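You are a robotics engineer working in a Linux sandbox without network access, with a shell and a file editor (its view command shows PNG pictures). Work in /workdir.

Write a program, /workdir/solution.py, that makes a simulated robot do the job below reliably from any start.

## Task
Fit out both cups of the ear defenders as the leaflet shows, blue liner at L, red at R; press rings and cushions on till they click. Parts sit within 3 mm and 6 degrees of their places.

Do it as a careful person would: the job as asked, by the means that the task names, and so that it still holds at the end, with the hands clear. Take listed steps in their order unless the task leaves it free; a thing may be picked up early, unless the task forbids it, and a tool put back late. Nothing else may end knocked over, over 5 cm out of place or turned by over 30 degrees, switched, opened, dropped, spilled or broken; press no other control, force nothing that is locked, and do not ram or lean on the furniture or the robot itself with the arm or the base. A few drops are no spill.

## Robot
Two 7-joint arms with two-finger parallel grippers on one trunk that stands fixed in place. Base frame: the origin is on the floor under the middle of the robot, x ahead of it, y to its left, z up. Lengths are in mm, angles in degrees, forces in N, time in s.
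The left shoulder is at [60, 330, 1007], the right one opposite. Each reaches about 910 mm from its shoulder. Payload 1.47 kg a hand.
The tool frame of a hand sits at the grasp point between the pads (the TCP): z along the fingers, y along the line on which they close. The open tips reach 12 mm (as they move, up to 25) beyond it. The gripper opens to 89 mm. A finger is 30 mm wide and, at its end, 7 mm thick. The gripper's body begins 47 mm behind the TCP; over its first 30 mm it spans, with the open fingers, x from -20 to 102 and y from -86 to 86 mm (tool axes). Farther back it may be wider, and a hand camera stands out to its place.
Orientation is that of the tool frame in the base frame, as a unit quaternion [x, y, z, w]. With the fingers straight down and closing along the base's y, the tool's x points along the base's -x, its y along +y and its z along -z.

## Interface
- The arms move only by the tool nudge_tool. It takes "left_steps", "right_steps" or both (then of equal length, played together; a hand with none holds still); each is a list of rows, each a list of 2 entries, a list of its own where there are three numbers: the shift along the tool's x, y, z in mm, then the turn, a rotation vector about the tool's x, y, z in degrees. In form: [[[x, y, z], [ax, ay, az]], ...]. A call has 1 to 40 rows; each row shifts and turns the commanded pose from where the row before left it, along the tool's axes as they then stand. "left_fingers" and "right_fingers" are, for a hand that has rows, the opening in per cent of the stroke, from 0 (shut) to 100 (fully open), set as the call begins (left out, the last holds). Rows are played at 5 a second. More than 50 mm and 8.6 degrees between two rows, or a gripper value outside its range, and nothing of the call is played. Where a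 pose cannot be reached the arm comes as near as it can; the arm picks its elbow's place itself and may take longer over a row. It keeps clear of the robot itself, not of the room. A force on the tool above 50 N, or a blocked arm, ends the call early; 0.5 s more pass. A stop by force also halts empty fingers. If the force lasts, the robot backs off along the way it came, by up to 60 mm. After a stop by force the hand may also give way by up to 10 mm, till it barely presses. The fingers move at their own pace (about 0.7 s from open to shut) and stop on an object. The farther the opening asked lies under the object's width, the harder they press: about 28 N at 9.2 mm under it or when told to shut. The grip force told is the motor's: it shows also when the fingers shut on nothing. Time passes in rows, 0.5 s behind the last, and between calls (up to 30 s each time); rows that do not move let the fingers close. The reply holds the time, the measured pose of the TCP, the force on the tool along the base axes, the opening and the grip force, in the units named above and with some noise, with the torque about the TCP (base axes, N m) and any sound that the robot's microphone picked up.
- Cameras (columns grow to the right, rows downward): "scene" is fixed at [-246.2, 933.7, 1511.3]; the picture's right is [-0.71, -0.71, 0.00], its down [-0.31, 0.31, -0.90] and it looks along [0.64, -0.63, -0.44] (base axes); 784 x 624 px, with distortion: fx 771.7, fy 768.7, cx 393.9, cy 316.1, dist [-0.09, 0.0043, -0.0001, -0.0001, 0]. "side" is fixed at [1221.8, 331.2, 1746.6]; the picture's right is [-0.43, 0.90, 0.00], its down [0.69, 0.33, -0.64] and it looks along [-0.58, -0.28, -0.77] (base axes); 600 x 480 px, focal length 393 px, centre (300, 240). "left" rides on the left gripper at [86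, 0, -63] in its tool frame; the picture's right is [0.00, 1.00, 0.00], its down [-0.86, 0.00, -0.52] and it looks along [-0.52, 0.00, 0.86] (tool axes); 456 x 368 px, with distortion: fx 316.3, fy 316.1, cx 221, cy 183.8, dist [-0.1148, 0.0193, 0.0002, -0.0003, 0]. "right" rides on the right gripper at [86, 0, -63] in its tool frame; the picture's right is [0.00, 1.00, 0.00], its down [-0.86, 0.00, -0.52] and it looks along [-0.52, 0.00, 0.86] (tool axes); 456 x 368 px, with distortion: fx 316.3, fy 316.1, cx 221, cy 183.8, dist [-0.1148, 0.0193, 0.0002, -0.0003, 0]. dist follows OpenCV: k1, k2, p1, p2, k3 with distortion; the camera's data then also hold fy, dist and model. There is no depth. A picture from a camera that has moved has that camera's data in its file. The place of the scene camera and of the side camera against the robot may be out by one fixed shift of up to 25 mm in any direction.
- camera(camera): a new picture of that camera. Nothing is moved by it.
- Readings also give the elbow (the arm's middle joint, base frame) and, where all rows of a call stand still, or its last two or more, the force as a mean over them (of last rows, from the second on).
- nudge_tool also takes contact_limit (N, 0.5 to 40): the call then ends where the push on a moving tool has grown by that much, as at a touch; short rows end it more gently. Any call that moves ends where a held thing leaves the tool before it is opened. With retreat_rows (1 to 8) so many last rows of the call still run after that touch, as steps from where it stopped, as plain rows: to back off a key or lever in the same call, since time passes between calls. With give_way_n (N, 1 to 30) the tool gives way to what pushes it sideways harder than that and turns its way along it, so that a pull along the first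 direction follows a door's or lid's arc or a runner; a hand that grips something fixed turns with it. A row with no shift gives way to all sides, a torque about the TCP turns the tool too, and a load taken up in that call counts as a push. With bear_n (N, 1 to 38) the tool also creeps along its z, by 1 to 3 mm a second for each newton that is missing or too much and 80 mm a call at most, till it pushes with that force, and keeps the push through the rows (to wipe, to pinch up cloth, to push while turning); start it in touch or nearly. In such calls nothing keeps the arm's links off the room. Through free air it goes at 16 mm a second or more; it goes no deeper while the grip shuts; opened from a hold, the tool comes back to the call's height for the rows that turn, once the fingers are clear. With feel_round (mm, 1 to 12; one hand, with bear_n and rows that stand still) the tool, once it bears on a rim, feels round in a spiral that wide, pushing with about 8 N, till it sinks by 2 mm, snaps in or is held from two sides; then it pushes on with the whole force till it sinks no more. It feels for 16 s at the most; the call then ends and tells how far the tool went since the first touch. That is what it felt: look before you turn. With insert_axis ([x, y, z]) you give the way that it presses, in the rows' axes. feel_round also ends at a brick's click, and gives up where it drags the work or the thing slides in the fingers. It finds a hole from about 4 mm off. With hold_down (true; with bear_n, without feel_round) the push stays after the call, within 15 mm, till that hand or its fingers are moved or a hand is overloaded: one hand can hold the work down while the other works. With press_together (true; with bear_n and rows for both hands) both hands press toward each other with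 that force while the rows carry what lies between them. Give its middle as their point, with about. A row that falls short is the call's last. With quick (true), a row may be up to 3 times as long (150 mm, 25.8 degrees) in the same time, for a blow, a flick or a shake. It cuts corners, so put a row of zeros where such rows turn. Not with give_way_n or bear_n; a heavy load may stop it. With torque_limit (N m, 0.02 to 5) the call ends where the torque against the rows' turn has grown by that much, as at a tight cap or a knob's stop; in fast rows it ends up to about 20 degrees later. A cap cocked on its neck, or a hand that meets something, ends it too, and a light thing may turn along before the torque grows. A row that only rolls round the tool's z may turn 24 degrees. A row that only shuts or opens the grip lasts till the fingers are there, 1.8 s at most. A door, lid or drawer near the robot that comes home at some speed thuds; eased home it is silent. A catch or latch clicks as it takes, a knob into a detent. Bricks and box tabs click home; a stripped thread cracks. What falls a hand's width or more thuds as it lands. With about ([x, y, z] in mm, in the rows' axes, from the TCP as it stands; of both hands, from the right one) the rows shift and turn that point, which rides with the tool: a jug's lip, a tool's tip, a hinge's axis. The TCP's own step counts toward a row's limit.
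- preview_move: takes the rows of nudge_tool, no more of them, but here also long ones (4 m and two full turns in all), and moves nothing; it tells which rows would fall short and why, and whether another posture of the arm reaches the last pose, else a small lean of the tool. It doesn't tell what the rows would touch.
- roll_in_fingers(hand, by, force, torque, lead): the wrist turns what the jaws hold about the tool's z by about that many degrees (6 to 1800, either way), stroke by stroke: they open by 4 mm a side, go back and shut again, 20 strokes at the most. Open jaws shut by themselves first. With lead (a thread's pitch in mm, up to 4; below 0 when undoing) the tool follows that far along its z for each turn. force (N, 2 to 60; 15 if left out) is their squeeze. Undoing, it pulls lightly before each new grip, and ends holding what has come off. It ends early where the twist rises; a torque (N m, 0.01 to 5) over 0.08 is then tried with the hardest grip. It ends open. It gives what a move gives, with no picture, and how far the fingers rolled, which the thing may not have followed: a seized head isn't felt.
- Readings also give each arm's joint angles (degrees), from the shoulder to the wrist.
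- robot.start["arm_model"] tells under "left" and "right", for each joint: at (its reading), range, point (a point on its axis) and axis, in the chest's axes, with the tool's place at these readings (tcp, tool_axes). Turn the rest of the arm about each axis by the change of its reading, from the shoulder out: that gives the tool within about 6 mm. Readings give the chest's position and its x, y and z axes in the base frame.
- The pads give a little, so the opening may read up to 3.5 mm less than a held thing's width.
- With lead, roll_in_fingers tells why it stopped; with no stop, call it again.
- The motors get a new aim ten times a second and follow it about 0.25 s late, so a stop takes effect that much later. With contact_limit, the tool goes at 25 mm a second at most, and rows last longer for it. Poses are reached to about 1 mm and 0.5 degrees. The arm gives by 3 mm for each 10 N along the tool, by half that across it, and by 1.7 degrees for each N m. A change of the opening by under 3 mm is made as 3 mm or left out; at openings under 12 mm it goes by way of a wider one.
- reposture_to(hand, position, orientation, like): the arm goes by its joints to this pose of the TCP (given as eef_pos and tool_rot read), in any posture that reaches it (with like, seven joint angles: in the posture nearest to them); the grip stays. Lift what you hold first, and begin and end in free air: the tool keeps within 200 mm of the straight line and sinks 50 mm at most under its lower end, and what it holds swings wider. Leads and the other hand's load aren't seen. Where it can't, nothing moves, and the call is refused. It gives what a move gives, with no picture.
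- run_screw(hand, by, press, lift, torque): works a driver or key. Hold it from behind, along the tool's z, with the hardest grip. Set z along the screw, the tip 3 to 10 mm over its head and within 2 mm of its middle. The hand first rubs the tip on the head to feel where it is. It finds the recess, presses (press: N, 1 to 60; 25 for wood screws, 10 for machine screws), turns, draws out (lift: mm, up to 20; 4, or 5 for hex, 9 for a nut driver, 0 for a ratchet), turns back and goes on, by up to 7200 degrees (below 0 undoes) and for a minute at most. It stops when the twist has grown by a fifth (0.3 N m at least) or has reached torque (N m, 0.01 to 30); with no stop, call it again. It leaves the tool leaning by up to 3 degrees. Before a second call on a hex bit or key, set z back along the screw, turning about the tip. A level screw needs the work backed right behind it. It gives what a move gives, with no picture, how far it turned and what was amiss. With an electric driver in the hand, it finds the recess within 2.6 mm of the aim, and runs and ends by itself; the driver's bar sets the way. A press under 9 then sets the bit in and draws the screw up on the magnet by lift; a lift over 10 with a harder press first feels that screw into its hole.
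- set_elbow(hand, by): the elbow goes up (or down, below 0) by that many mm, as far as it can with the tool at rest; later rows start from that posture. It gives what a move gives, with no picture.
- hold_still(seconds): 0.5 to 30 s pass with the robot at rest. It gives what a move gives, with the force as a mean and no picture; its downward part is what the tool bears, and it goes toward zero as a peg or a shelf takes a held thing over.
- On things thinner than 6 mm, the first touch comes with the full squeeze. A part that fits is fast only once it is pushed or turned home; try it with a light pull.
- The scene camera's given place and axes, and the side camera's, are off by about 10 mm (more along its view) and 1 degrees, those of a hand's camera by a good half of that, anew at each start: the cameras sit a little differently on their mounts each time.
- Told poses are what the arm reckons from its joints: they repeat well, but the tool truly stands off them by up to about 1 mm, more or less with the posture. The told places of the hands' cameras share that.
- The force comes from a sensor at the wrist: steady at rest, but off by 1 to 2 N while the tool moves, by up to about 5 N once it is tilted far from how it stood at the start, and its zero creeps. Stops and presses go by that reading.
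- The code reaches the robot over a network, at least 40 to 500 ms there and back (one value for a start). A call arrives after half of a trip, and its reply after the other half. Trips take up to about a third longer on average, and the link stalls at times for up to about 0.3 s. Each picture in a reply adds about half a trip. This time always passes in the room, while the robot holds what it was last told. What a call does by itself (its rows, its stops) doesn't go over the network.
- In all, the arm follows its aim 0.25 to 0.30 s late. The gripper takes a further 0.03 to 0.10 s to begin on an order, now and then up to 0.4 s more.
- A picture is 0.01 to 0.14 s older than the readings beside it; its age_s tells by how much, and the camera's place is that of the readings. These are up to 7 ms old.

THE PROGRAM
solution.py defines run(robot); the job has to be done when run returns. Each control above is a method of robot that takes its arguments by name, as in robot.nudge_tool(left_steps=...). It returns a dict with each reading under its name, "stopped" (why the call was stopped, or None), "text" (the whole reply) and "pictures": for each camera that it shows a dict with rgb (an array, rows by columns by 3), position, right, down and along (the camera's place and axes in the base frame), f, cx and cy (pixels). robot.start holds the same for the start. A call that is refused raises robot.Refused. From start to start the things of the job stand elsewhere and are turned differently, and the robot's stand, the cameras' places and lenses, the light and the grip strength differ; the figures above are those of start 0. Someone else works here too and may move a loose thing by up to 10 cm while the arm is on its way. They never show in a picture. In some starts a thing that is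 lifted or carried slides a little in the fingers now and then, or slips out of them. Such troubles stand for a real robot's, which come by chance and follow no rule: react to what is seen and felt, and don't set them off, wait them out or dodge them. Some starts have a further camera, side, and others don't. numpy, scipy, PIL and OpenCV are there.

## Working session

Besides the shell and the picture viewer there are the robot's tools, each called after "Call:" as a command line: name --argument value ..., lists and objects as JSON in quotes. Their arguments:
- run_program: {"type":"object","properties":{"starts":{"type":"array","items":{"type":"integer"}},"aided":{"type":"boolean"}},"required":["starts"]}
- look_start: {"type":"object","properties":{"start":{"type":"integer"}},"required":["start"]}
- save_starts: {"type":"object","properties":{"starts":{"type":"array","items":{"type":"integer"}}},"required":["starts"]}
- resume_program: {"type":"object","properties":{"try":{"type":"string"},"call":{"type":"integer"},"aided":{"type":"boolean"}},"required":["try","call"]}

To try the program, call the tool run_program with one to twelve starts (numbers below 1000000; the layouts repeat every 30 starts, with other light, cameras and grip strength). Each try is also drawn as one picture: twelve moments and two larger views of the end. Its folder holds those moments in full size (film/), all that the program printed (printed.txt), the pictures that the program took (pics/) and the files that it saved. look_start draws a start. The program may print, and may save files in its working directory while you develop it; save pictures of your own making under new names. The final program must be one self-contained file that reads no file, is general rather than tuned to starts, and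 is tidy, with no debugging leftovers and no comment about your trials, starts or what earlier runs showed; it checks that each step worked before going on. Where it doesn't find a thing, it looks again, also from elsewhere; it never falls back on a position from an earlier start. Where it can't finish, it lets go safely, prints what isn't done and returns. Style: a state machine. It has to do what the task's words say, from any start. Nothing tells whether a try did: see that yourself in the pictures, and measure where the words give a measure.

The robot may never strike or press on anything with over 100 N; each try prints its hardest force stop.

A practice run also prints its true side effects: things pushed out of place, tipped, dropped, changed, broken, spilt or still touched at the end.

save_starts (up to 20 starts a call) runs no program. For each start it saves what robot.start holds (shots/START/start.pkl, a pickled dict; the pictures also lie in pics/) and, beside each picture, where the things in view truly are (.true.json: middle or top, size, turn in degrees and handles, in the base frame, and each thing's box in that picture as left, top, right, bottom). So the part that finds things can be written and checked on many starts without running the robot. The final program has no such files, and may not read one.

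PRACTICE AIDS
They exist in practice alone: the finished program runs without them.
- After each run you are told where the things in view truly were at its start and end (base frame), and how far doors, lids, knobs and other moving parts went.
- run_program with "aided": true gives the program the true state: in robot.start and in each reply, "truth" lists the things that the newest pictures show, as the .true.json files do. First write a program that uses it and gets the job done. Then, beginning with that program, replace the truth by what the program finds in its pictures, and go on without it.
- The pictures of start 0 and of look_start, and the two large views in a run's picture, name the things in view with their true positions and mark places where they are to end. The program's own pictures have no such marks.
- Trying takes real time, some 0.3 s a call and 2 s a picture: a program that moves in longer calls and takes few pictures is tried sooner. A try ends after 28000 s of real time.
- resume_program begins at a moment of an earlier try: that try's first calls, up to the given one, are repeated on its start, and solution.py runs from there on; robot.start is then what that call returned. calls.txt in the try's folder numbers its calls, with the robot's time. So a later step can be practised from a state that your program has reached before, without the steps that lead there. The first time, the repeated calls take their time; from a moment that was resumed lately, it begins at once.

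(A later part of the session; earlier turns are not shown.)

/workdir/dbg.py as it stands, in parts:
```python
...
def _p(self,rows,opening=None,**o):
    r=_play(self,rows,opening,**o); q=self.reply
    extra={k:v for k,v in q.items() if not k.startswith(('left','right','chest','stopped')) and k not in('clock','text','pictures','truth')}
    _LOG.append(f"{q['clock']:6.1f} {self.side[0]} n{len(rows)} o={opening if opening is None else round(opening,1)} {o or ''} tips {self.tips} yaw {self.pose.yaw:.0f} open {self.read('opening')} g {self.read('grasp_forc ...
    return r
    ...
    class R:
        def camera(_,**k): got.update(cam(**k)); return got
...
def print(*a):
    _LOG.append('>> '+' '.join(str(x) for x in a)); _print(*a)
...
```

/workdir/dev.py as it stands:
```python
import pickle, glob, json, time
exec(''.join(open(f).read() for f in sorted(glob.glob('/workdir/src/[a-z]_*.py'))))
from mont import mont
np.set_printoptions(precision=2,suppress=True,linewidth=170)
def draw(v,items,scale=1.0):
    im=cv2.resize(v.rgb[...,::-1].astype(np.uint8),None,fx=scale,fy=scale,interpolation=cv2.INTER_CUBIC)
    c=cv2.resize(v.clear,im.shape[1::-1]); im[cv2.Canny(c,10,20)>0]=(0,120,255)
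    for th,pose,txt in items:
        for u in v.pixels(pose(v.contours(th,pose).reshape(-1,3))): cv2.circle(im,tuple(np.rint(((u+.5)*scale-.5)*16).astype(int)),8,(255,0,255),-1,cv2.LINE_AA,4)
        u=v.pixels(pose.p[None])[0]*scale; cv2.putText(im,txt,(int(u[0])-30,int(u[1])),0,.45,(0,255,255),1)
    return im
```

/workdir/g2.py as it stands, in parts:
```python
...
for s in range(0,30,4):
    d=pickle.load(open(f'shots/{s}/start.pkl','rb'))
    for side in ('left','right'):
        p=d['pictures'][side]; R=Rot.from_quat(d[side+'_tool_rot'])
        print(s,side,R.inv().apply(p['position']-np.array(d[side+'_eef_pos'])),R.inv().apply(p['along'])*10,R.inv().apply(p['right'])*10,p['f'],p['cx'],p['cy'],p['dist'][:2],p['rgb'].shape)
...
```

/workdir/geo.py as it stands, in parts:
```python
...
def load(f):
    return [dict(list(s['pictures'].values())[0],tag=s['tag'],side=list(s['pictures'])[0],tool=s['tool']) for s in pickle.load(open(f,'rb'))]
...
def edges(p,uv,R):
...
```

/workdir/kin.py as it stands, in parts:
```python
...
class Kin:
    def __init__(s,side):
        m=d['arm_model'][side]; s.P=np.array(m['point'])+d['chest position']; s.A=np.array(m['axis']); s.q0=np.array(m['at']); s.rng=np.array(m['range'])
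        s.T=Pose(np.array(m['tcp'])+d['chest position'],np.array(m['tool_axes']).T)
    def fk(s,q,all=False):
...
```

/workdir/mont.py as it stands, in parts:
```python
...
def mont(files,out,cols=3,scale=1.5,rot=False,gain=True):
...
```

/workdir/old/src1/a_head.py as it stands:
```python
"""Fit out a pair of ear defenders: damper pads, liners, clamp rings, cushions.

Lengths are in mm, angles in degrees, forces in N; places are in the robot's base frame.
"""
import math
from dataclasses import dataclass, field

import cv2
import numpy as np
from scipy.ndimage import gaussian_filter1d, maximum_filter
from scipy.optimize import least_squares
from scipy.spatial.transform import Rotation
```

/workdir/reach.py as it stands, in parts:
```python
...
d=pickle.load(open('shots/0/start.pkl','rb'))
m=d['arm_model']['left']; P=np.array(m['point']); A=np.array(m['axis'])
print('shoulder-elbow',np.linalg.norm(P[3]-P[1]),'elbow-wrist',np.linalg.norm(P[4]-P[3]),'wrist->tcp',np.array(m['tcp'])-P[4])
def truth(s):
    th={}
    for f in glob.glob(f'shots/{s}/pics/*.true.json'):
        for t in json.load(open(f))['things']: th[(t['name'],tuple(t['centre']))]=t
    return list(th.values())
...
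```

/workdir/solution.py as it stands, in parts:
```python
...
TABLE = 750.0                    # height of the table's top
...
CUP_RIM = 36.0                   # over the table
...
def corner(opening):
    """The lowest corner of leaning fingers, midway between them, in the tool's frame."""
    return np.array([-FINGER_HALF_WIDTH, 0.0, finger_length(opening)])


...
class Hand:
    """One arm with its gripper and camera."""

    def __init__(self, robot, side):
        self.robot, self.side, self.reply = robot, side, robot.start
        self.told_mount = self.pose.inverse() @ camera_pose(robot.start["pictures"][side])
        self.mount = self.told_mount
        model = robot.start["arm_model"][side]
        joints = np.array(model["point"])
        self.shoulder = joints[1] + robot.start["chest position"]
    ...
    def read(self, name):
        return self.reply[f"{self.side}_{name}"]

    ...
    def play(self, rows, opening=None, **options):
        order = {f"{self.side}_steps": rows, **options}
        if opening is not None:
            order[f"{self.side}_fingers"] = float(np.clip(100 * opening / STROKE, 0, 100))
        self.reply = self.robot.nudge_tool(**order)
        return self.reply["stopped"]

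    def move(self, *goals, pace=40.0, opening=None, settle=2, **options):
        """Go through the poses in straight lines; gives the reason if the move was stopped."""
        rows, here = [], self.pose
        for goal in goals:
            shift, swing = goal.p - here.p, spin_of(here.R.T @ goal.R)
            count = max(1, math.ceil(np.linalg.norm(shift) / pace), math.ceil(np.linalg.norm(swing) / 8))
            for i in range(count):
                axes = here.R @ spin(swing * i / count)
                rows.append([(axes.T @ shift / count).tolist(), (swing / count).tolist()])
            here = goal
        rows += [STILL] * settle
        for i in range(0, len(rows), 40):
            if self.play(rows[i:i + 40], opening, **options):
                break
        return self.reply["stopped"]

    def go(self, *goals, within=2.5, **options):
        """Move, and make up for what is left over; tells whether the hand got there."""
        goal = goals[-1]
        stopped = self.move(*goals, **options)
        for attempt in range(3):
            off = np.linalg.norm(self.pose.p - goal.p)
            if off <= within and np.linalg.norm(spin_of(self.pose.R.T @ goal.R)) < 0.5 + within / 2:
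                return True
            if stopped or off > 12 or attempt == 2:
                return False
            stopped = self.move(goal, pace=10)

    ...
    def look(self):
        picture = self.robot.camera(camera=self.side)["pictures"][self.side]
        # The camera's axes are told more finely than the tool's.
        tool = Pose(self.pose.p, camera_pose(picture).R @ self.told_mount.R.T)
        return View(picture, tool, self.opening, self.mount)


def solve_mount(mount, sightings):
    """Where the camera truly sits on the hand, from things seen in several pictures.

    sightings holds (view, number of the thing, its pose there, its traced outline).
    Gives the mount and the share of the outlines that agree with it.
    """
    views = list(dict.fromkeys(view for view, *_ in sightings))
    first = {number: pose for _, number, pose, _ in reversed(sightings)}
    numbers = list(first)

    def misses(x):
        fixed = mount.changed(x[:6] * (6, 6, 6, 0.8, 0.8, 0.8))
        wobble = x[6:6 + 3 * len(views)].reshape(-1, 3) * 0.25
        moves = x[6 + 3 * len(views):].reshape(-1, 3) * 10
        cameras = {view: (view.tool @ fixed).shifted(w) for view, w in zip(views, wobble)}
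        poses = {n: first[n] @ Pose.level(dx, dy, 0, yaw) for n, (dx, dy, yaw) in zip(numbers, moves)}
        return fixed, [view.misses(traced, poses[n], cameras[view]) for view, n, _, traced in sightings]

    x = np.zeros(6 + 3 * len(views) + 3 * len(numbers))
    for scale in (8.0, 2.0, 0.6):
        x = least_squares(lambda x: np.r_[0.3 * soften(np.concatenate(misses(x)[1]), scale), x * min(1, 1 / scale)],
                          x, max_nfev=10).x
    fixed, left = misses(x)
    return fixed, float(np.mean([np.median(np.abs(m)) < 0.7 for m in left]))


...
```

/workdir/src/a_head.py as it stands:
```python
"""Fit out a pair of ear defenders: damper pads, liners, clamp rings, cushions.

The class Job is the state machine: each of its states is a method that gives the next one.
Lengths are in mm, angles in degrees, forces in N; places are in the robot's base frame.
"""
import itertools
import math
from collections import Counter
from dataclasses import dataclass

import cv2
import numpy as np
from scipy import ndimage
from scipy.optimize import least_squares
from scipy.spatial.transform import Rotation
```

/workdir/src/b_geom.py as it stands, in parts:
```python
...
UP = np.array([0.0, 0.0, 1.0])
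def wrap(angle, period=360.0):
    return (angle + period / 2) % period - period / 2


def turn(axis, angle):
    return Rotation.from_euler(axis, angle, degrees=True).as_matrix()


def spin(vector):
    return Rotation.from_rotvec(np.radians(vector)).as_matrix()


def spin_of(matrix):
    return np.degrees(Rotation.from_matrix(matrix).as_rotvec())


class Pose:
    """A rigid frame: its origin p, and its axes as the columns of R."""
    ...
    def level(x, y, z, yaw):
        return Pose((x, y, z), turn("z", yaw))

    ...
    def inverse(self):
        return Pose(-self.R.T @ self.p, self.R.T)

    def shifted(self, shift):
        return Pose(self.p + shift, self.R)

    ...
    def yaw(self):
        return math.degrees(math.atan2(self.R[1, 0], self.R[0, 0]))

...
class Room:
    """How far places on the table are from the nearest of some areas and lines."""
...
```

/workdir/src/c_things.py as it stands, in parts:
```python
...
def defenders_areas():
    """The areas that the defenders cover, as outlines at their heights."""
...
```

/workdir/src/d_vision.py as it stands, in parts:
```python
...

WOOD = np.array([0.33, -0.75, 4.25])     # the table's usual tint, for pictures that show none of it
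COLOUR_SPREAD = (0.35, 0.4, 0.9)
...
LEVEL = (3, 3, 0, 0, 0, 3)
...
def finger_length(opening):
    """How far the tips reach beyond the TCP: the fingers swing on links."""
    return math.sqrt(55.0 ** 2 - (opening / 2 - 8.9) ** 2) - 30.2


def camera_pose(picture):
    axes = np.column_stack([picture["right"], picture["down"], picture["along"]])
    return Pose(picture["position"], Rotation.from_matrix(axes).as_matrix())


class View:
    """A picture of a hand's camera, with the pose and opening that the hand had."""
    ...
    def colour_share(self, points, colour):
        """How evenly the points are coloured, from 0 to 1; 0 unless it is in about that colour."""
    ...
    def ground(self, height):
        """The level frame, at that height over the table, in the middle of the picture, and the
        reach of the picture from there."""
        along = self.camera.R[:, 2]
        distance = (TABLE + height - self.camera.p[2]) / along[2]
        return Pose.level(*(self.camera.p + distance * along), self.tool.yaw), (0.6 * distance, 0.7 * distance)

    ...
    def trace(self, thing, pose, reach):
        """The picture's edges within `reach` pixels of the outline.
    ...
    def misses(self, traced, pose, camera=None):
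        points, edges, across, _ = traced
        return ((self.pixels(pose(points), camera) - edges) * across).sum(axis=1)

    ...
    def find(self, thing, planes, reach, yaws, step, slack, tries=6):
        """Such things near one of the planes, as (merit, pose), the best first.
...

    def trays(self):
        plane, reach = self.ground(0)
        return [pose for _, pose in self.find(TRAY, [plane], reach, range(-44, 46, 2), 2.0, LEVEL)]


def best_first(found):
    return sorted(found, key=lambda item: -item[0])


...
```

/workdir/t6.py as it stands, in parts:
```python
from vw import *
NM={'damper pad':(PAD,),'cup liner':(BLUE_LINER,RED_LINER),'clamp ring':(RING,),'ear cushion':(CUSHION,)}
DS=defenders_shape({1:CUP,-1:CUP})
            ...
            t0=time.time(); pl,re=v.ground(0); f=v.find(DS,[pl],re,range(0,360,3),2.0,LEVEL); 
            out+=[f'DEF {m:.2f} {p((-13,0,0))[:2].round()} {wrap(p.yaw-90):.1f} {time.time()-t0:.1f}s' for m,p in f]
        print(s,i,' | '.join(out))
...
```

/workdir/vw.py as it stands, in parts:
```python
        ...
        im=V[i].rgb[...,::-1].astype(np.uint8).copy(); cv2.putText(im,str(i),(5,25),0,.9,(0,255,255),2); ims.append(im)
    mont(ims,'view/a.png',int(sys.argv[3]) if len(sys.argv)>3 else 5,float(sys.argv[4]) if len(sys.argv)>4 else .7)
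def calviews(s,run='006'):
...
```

```bash
cd /workdir && python3 - <<'E'
s=open('src/d_vision.py').read()
a=s.index('    def trays('); b=s.index('def best_first')
s=s[:a]+'''    def tray(self, heights=(0,)):
        """The pose of the tray that shows best, or None."""
        planes, reach = [self.ground(height)[0] for height in heights], self.ground(0)[1]
        found = self.find(TRAY, planes, reach, range(-44, 46, 2), 2.0, LEVEL)
        return found[0][1] if found else None

    def tags(self, defenders):
        """The side, 1 or -1, of each lettered tag that shows on the defenders."""
        return {letter: side for letter, colour in TAG_COLOURS.items() for side in (1, -1)
                if self.colour_share(defenders(TAG + [TAG_X, side * CUP_Y, 0]), colour) > 0}

    def bears_out(self, thing, pose):
        """Whether as much of the thing's outline as is in sight lies on edges."""
        traced = self.trace(thing, pose, 4)
        return np.sum(np.abs(self.misses(traced, pose)) < 3.5) >= 0.5 * traced[3]


'''+s[b:]
e=open('src/e_hand.py').read()
sm=e[e.index('def solve_mount'):]
open('src/d_vision.py','w').write(s+sm)
E
cat > src/e_hand.py <<'E'
# ---------------------------------------------------------------- moving

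FINGER_HALF_WIDTH = 15.0
STROKE = 88.8
LEANS = (20, 25, 30, 35, 40, 45)     # the fingers lean outward no more than the reach needs
SPARE_REACH = 15.0
CLEAR = TABLE + HIGHEST + 12         # empty fingers travel above this height
STILL = [[0.0, 0.0, 0.0], [0.0, 0.0, 0.0]]


def hand_axes(heading, lean):
    """Fingers down, the camera's side toward the heading, and leaning that way."""
    return turn("z", heading) @ turn("x", 180) @ turn("y", lean)


def corner(opening):
    """The lowest corner of leaning fingers, midway between them, in the tool's frame."""
    return np.array([-FINGER_HALF_WIDTH, 0.0, finger_length(opening)])


def tips_at(point, heading, lean, opening):
    axes = hand_axes(heading, lean)
    return Pose(point - axes @ corner(opening), axes)


class Hand:
    """One arm with its gripper and camera."""

    def __init__(self, robot, side):
        self.robot, self.side, self.reply = robot, side, robot.start
        self.told_mount = self.pose.inverse() @ camera_pose(robot.start["pictures"][side])
        self.mount = self.told_mount
        model = robot.start["arm_model"][side]
        joints = np.array(model["point"])
        self.shoulder = joints[1] + robot.start["chest position"]
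        self.span = np.linalg.norm(joints[3] - joints[1]) + np.linalg.norm(joints[4] - joints[3])
        fingers, to_tool = np.array(model["tool_axes"])[2], model["tcp"] - joints[4]
        self.wrist_length = abs(to_tool @ fingers)
        self.wrist_offset = np.linalg.norm(np.cross(to_tool, fingers))
        self.roll_sense = math.copysign(1.0, model["axis"][6][2])
        self.outward = math.copysign(1.0, self.shoulder[1])
        self.rest_pose = Pose(self.shoulder + [420, 0, 10], hand_axes(0, LEANS[0]))

    def read(self, name):
        return self.reply[f"{self.side}_{name}"]

    @property
    def pose(self):
        return Pose(self.read("eef_pos"), Rotation.from_quat(self.read("tool_rot")).as_matrix())

    @property
    def opening(self):
        return float(np.clip(self.read("opening"), 0.0, STROKE))

    @property
    def tips(self):
        return self.pose(corner(self.opening))

    @property
    def wound_up(self):
        """Whether upper arm or forearm have rolled so far that the arm may run into its stops."""
        joints = self.read("joint angles")
        return abs(joints[2]) > 60 or abs(joints[4]) > 75

    def spare_reach(self, tips, heading, lean):
        """How far the arm is from full stretch with its finger tips at these points."""
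        heading, lean = np.radians(heading), math.radians(lean)
        ahead = np.stack([np.cos(heading), np.sin(heading), 0 * heading], -1)
        fingers = math.sin(lean) * ahead - math.cos(lean) * UP
        across = math.cos(lean) * ahead + math.sin(lean) * UP
        wrist = tips + FINGER_HALF_WIDTH * across - (self.wrist_length + 20) * fingers - self.shoulder
        along = (wrist * fingers).sum(-1)
        aside = np.sqrt((wrist * wrist).sum(-1) - along * along) - self.wrist_offset
        return self.span - np.hypot(along, aside)

    def lean_for(self, *places, leans=LEANS):
        """The least lean at which the arm can work at all of these poses and above them, or None."""
        for lean in leans:
            if all(self.spare_reach(place.p + UP * rise, place.yaw, lean) > SPARE_REACH
                   for place in places for rise in (0, 70)):
                return lean
        return None

    def eye_on(self, point, distance, heading=0.0):
        """The pose from which the camera has the point in the middle of its picture."""
        for lean in LEANS:
            axes = hand_axes(heading, lean)
            pose = Pose(point - axes @ self.mount((0, 0, distance)), axes)
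            if self.spare_reach(pose(corner(50)), heading, lean) > SPARE_REACH:
                break
        return pose

    def play(self, rows, opening=None, **options):
        order = {f"{self.side}_steps": rows, **options}
        if opening is not None:
            order[f"{self.side}_fingers"] = float(np.clip(100 * opening / STROKE, 0, 100))
        self.reply = self.robot.nudge_tool(**order)
        return self.reply["stopped"]

    def move(self, *goals, pace=35.0, opening=None, **options):
        """Go through the poses in straight lines; gives the reason if the move was stopped."""
        rows, here = [], self.pose
        for goal in goals:
            shift, swing = goal.p - here.p, spin_of(here.R.T @ goal.R)
            count = max(1, math.ceil(np.linalg.norm(shift) / pace), math.ceil(np.linalg.norm(swing) / 7))
            for i in range(count):
                axes = here.R @ spin(swing * i / count)
                rows.append([(axes.T @ shift / count).tolist(), (swing / count).tolist()])
            here = goal
        rows += [STILL] * 2
        for i in range(0, len(rows), 40):
            if self.play(rows[i:i + 40], opening, **options):
                break
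        return self.reply["stopped"]

    def is_at(self, goal, within):
        off = self.pose.inverse() @ goal
        return np.linalg.norm(off.p) <= within and np.linalg.norm(spin_of(off.R)) < 0.5 + within / 2

    def go(self, *goals, within=3.0, **options):
        """Move, and make up for what is left over; tells whether the hand got there."""
        goal = goals[-1]
        stopped = self.move(*goals, **options)
        for _ in range(2):
            if stopped or self.is_at(goal, within) or not self.is_at(goal, 15):
                break
            stopped = self.move(goal, pace=10)
        return not stopped and self.is_at(goal, within + 1)

    def rise_to(self, height, **options):
        """Lift the finger tips straight up to that height, unless they are above it."""
        rise = height - self.tips[2]
        return rise < 3 or not self.move(self.pose.shifted(UP * rise), **{"pace": 20.0, **options})

    def cross(self, goal, **options):
        """Travel above everything to a pose in free air; tells whether the hand got there."""
        self.rise_to(CLEAR)
        if self.go(goal, **options):
            return True
        self.rest()
        return self.go(goal, **options)

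    def sink(self, depth, force=4.0, pace=4.0):
        """Go straight down by up to depth; tells whether something pushed back on the way."""
        return bool(self.move(self.pose.shifted(-UP * depth), pace=pace, contact_limit=force))

    def come_down(self, goal, opening):
        """Travel to above a pose and lower the hand to it with care; tells whether it got there."""
        rise = max(0.0, CLEAR - goal(corner(opening))[2])
        return (self.cross(goal.shifted(UP * rise), opening=opening, within=1.5)
                and not self.sink(self.pose.p[2] - goal.p[2], pace=5))

    def grip(self, opening):
        self.play([STILL] * 3, opening)

    def turn_out(self):
        """Roll the hand half round, so that its camera is on the far side, and take it to its rest."""
        way = -math.copysign(1.0, self.read("joint angles")[6]) * self.roll_sense
        start = self.pose
        halfway = [start.p[0], *(start.p[1:] + self.rest_pose.p[1:]) / 2]
        self.go(Pose(halfway, hand_axes(start.yaw + 90 * way, 0)), self.rest_pose)
        self.rest()

    def rest(self):
        """Withdraw to in front of the shoulder, and there unwind the arm if it needs it."""
        if not self.is_at(self.rest_pose, 5):
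            self.rise_to(CLEAR + 30)
            self.go(self.rest_pose)
        if self.wound_up or not self.is_at(self.rest_pose, 5):
            straight = np.multiply(self.read("joint angles"), [0, 1, 0, 1, 0, 0, 0]) + [0, 0, 0, 0, 0, 30, 0]
            self.reply = self.robot.reposture_to(
                hand=self.side, position=self.rest_pose.p.tolist(),
                orientation=Rotation.from_matrix(self.rest_pose.R).as_quat().tolist(), like=straight.tolist())

    def look(self):
        picture = self.robot.camera(camera=self.side)["pictures"][self.side]
        # The camera's axes are told more finely than the tool's.
        tool = Pose(self.pose.p, camera_pose(picture).R @ self.told_mount.R.T)
        return View(picture, tool, self.opening, self.mount)

    def look_at(self, point, distance, heading=0.0, opening=STROKE):
        self.cross(self.eye_on(point, distance, heading), opening=opening)
        return self.look()


E
cat > src/f_plan.py <<'E'
# ---------------------------------------------------------------- planning

def on_table(x, y):
    return np.array([x, y, TABLE])


def stand_offs(room, kind, part):
    """How far from the part's two sides the fingers can come down; None if one has no room."""
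    offs = []
    for side in (1, -1):
        for off in (8, 6, 4, 3, 2):
            finger = [(x, side * (kind.width / 2 + off + 4), 0) for x in (-8, 0, 8, 16, 24)]
            if room(part(finger)).min() > 5:
                offs.append(off)
                break
    return offs if len(offs) == 2 else None


class SlidePlanner:
    """Plans how to slide the defenders by their band till they face the robot, within both arms' reach.

    It works on a grid of the poses (x, y, heading) round the present one.
    """

    SHIFTS = (np.arange(-260, 41, 10.0), np.arange(-160, 161, 10.0), np.arange(-132, 133, 6.0))
    GRIPS = (-68, -45, -22, 0, 22, 45, 68)       # round the band from its crown
    GRIP_HEIGHT = TRAY_RIM + 2

    def __init__(self, hands, defenders, room, edge):
        self.hands, self.room, self.edge = hands, room, edge
        self.start = tuple(int(np.abs(shifts).argmin()) for shifts in self.SHIFTS)
        dx, dy, dyaw = np.meshgrid(*self.SHIFTS, indexing="ij")
        self.x, self.y, self.yaw = defenders.p[0] + dx, defenders.p[1] + dy, defenders.yaw + dyaw
        self.effort = np.hypot(np.hypot(dx, dy), dyaw)

    def placed(self, x, y, z):
        """Where a point of the defenders is in each of the grid's poses."""
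        cos, sin = np.cos(np.radians(self.yaw)), np.sin(np.radians(self.yaw))
        return np.stack([self.x + cos * x - sin * y, self.y + sin * x + cos * y, 0 * cos + TABLE + z], -1)

    def awkwardness(self, lean, spare, heading):
        """By how much the cups lie too far for that lean, and the defenders are turned too much."""
        least = np.min([hand.spare_reach(self.placed(CUP_X, side * CUP_Y, z), self.yaw, lean)
                        for hand in self.hands for side in (1, -1) for z in (CUP_RIM, CUP_RIM + 70)], axis=0)
        return np.maximum(spare - least, 0) + np.maximum(np.abs(wrap(self.yaw)) - heading, 0)

    def is_needed(self):
        return self.awkwardness(30, SPARE_REACH + 3, 25)[self.start] > 0

    def clearance(self):
        """How far the defenders keep from other things and from hanging over the table's edge."""
        least = np.inf
        for x, y, _ in np.vstack(defenders_areas()):
            points = self.placed(x, y, 0)
            overhang = 40 if x < BAND_X - 10 else 0
            least = np.minimum(least, np.minimum(self.room(points), points[..., 0] - self.edge + overhang))
        return least

    def grips(self):
        """All ways to hold the band: hand, grip in the defenders' frame, lean, and where it serves."""
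        for hand, angle, flip, lean in itertools.product(self.hands, self.GRIPS, (90, -90), (12, 30)):
            grip = Pose.level(BAND_X, 0, self.GRIP_HEIGHT, angle) @ Pose.level(-BAND_RADIUS, 0, 0, flip)
            tips, heading = self.placed(*grip.p), self.yaw + grip.yaw
            arm = tips - hand.shoulder
            twist = np.abs(wrap(heading - np.degrees(np.arctan2(arm[..., 1], arm[..., 0]))))
            serves = (twist < (105 if lean < 20 else 55)) & (np.abs(wrap(heading)) < 110)
            for rise in (0, CLEAR - TABLE):
                serves &= hand.spare_reach(tips + UP * rise, heading, lean) > SPARE_REACH
            if serves[self.start]:
                yield hand, grip, lean, serves, twist

    def plan(self):
        """The hand, grip and lean, and the defenders' poses on the way; None if nothing is to be won."""
        clearance = self.clearance()
        free = clearance >= min(6.0, clearance[self.start])
        cost = self.awkwardness(20, SPARE_REACH + 8, 6) + 0.03 * self.effort + 0.7 * np.maximum(16 - clearance, 0)
        best = cost[self.start] - 3, None
        for hand, grip, lean, serves, twist in self.grips():
            regions = ndimage.label(free & serves, np.ones((3, 3, 3)))[0]
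            allowed = regions == regions[self.start]
            total = np.where(allowed, cost + 0.02 * (twist + twist[self.start] + lean), np.inf)
            if total.min() < best[0]:
                best = total.min(), (hand, grip, lean, allowed, np.unravel_index(total.argmin(), total.shape))
        if best[1] is None:
            return None
        hand, grip, lean, allowed, goal = best[1]
        cells = self.way(goal, np.where(allowed, 1 + 0.5 * np.maximum(16 - clearance, 0), np.inf))
        return hand, grip, lean, [Pose.level(self.x[c], self.y[c], TABLE, self.yaw[c]) for c in cells]

    def way(self, goal, toll):
        """The cheapest chain of cells from the start to the goal, given what each costs to enter."""
        steps = np.array(list(np.ndindex(3, 3, 3))) - 1
        queue, came_from = [(0.0, self.start, None)], {}
        while goal not in came_from:
            spent, cell, before = heapq.heappop(queue)
            if cell in came_from:
                continue
            came_from[cell] = before
            for step in steps[((steps + cell >= 0) & (steps + cell < toll.shape)).all(axis=1)]:
                after = tuple(step + cell)
                if after not in came_from and np.isfinite(toll[after]):
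                    heapq.heappush(queue, (spent + toll[after] * math.hypot(*step), after, cell))
        cells = [goal]
        while came_from[cells[-1]] != self.start:
            cells.append(came_from[cells[-1]])
        return cells[::-1]


E
sed -i 's/^import itertools/import heapq\nimport itertools/' src/a_head.py
cat > t8.py <<'E'
from dev import *
from reach import truth
class Rb: pass
ims=[]
for s in range(30):
    rb=Rb(); rb.start=pickle.load(open(f'shots/{s}/start.pkl','rb')); hands=[Hand(rb,'left'),Hand(rb,'right')]
    T=truth(s); D=[t for t in T if t['name']=='ear defenders'][0]
    F=Pose.level(*D['centre'][:2],750,D['yaw']+90)@Pose((13,0,0)); trays=[]
    for names in (('damper pad','cup liner'),('clamp ring','ear cushion')):
        a,b=(np.mean([t['centre'] for t in T if t['name']==n],0) for n in names)
        trays.append(Pose.level(*(a+b)[:2]/2,750,np.degrees(np.arctan2(*(a-b)[1::-1]))))
    areas=[t(TRAY.edges[:,:3]) for t in trays]; room=Room(areas); edge=min(a[:,0].min() for a in areas)
    im=np.full((460,620,3),255,np.uint8); px=lambda P:np.rint(np.c_[330-P[:,1],920-P[:,0]]).astype(np.int32)
    for a in areas: cv2.polylines(im,[px(a)],True,(200,150,100),3)
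    cv2.line(im,(0,int(920-edge)),(620,int(920-edge)),(0,0,0),1)
    def dd(F,c,w):
        for a in defenders_areas(): cv2.polylines(im,[px(F(a))],True,c,w)
    dd(F,(0,0,255),3); out=[]; t0=time.time()
    for k in range(5):
        P=SlidePlanner(hands,F,room,edge)
        if not P.is_needed(): break
        r=P.plan()
        if r is None: out.append('NONE'); break
        h,g,lean,way=r; out.append(f'{h.side[0]} lean{lean} head {(F@g).yaw:.0f}>{(way[-1]@g).yaw:.0f} n{len(way)} to {way[-1].p[:2].round()} {way[-1].yaw:.0f}')
        cv2.polylines(im,[px(np.array([(w@g).p for w in [F]+way]))],False,(255,0,255),3); F=way[-1]; dd(F,(0,160,0),2)
    print(s,f'{time.time()-t0:.1f}s',out,[h.lean_for(F@Pose((CUP_X,-66*h.outward,36))) for h in hands])
    cv2.putText(im,str(s),(5,50),0,2,(0,0,0),3)
    if out: ims.append(im)
mont(ims,'view/a.png',6,.42,gain=False)
E
python3 t8.py
```

```text
shoulder-elbow 297.6321387216105 elbow-wrist 351.21077716949407 wrist->tcp [  59.6   47.8 -246.6]
0 1.1s ['r lean12 head 30>12 n11 to [661. -23.] -10'] [20, 20]
1 0.8s ['l lean12 head -37>-43 n6 to [665.   4.] 2'] [20, 20]
2 0.9s ['r lean12 head 38>44 n4 to [663.  -2.] -1'] [20, 20]
3 0.0s [] [25, 20]
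4 0.0s [] [25, 20]
5 0.0s [] [20, 20]
6 0.0s [] [20, 20]
7 1.0s ['l lean12 head -35>-11 n9 to [660.  34.] 11'] [20, 20]
8 1.7s ['l lean30 head 5>-85 n16 to [640.  60.] 73', 'l lean12 head 28>-44 n12 to [630.  50.] 1'] [20, 20]
9 0.0s [] [25, 20]
10 0.9s ['l lean12 head -42>-42 n6 to [647.  28.] 3'] [20, 20]
11 1.7s ['l lean12 head 17>-109 n21 to [629.  47.] 49', 'l lean12 head 4>-44 n8 to [629.  47.] 1'] [20, 20]
12 1.0s ['l lean12 head -65>49 n19 to [621.  58.] 4'] [20, 20]
13 0.9s ['l lean12 head 4>-86 n15 to [644.  38.] 4'] [20, 20]
14 0.9s ['r lean12 head 44>-52 n16 to [669. -19.] -7'] [20, 20]
15 0.8s ['r lean12 head 34>52 n6 to [665.  18.] 7'] [20, 20]
16 0.9s ['r lean12 head 33>39 n6 to [658.  -7.] -6'] [20, 20]
17 0.9s ['l lean12 head -46>-34 n6 to [661.  37.] 11'] [20, 20]
18 0.9s ['r lean12 head 49>37 n3 to [670. -18.] -8'] [20, 20]
19 0.0s [] [20, 20]
20 1.0s ['r lean12 head 59>-43 n17 to [642. -26.] 2'] [20, 20]
21 0.9s ['l lean12 head 8>-64 n12 to [633.  51.] 4'] [20, 20]
22 0.9s ['l lean12 head 33>-39 n12 to [634.  49.] 6'] [20, 20]
23 0.0s [] [25, 20]
24 0.9s ['r lean12 head 31>49 n6 to [670.   7.] 4'] [20, 20]
25 0.9s ['r lean12 head 24>108 n14 to [620.  43.] -4'] [20, 20]
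26 0.9s ['r lean12 head -51>39 n15 to [613. -47.] -6'] [20, 20]
27 0.0s [] [30, 20]
28 1.0s ['l lean12 head -75>21 n16 to [648.  22.] -1'] [20, 20]
29 0.0s [] [20, 20]
```

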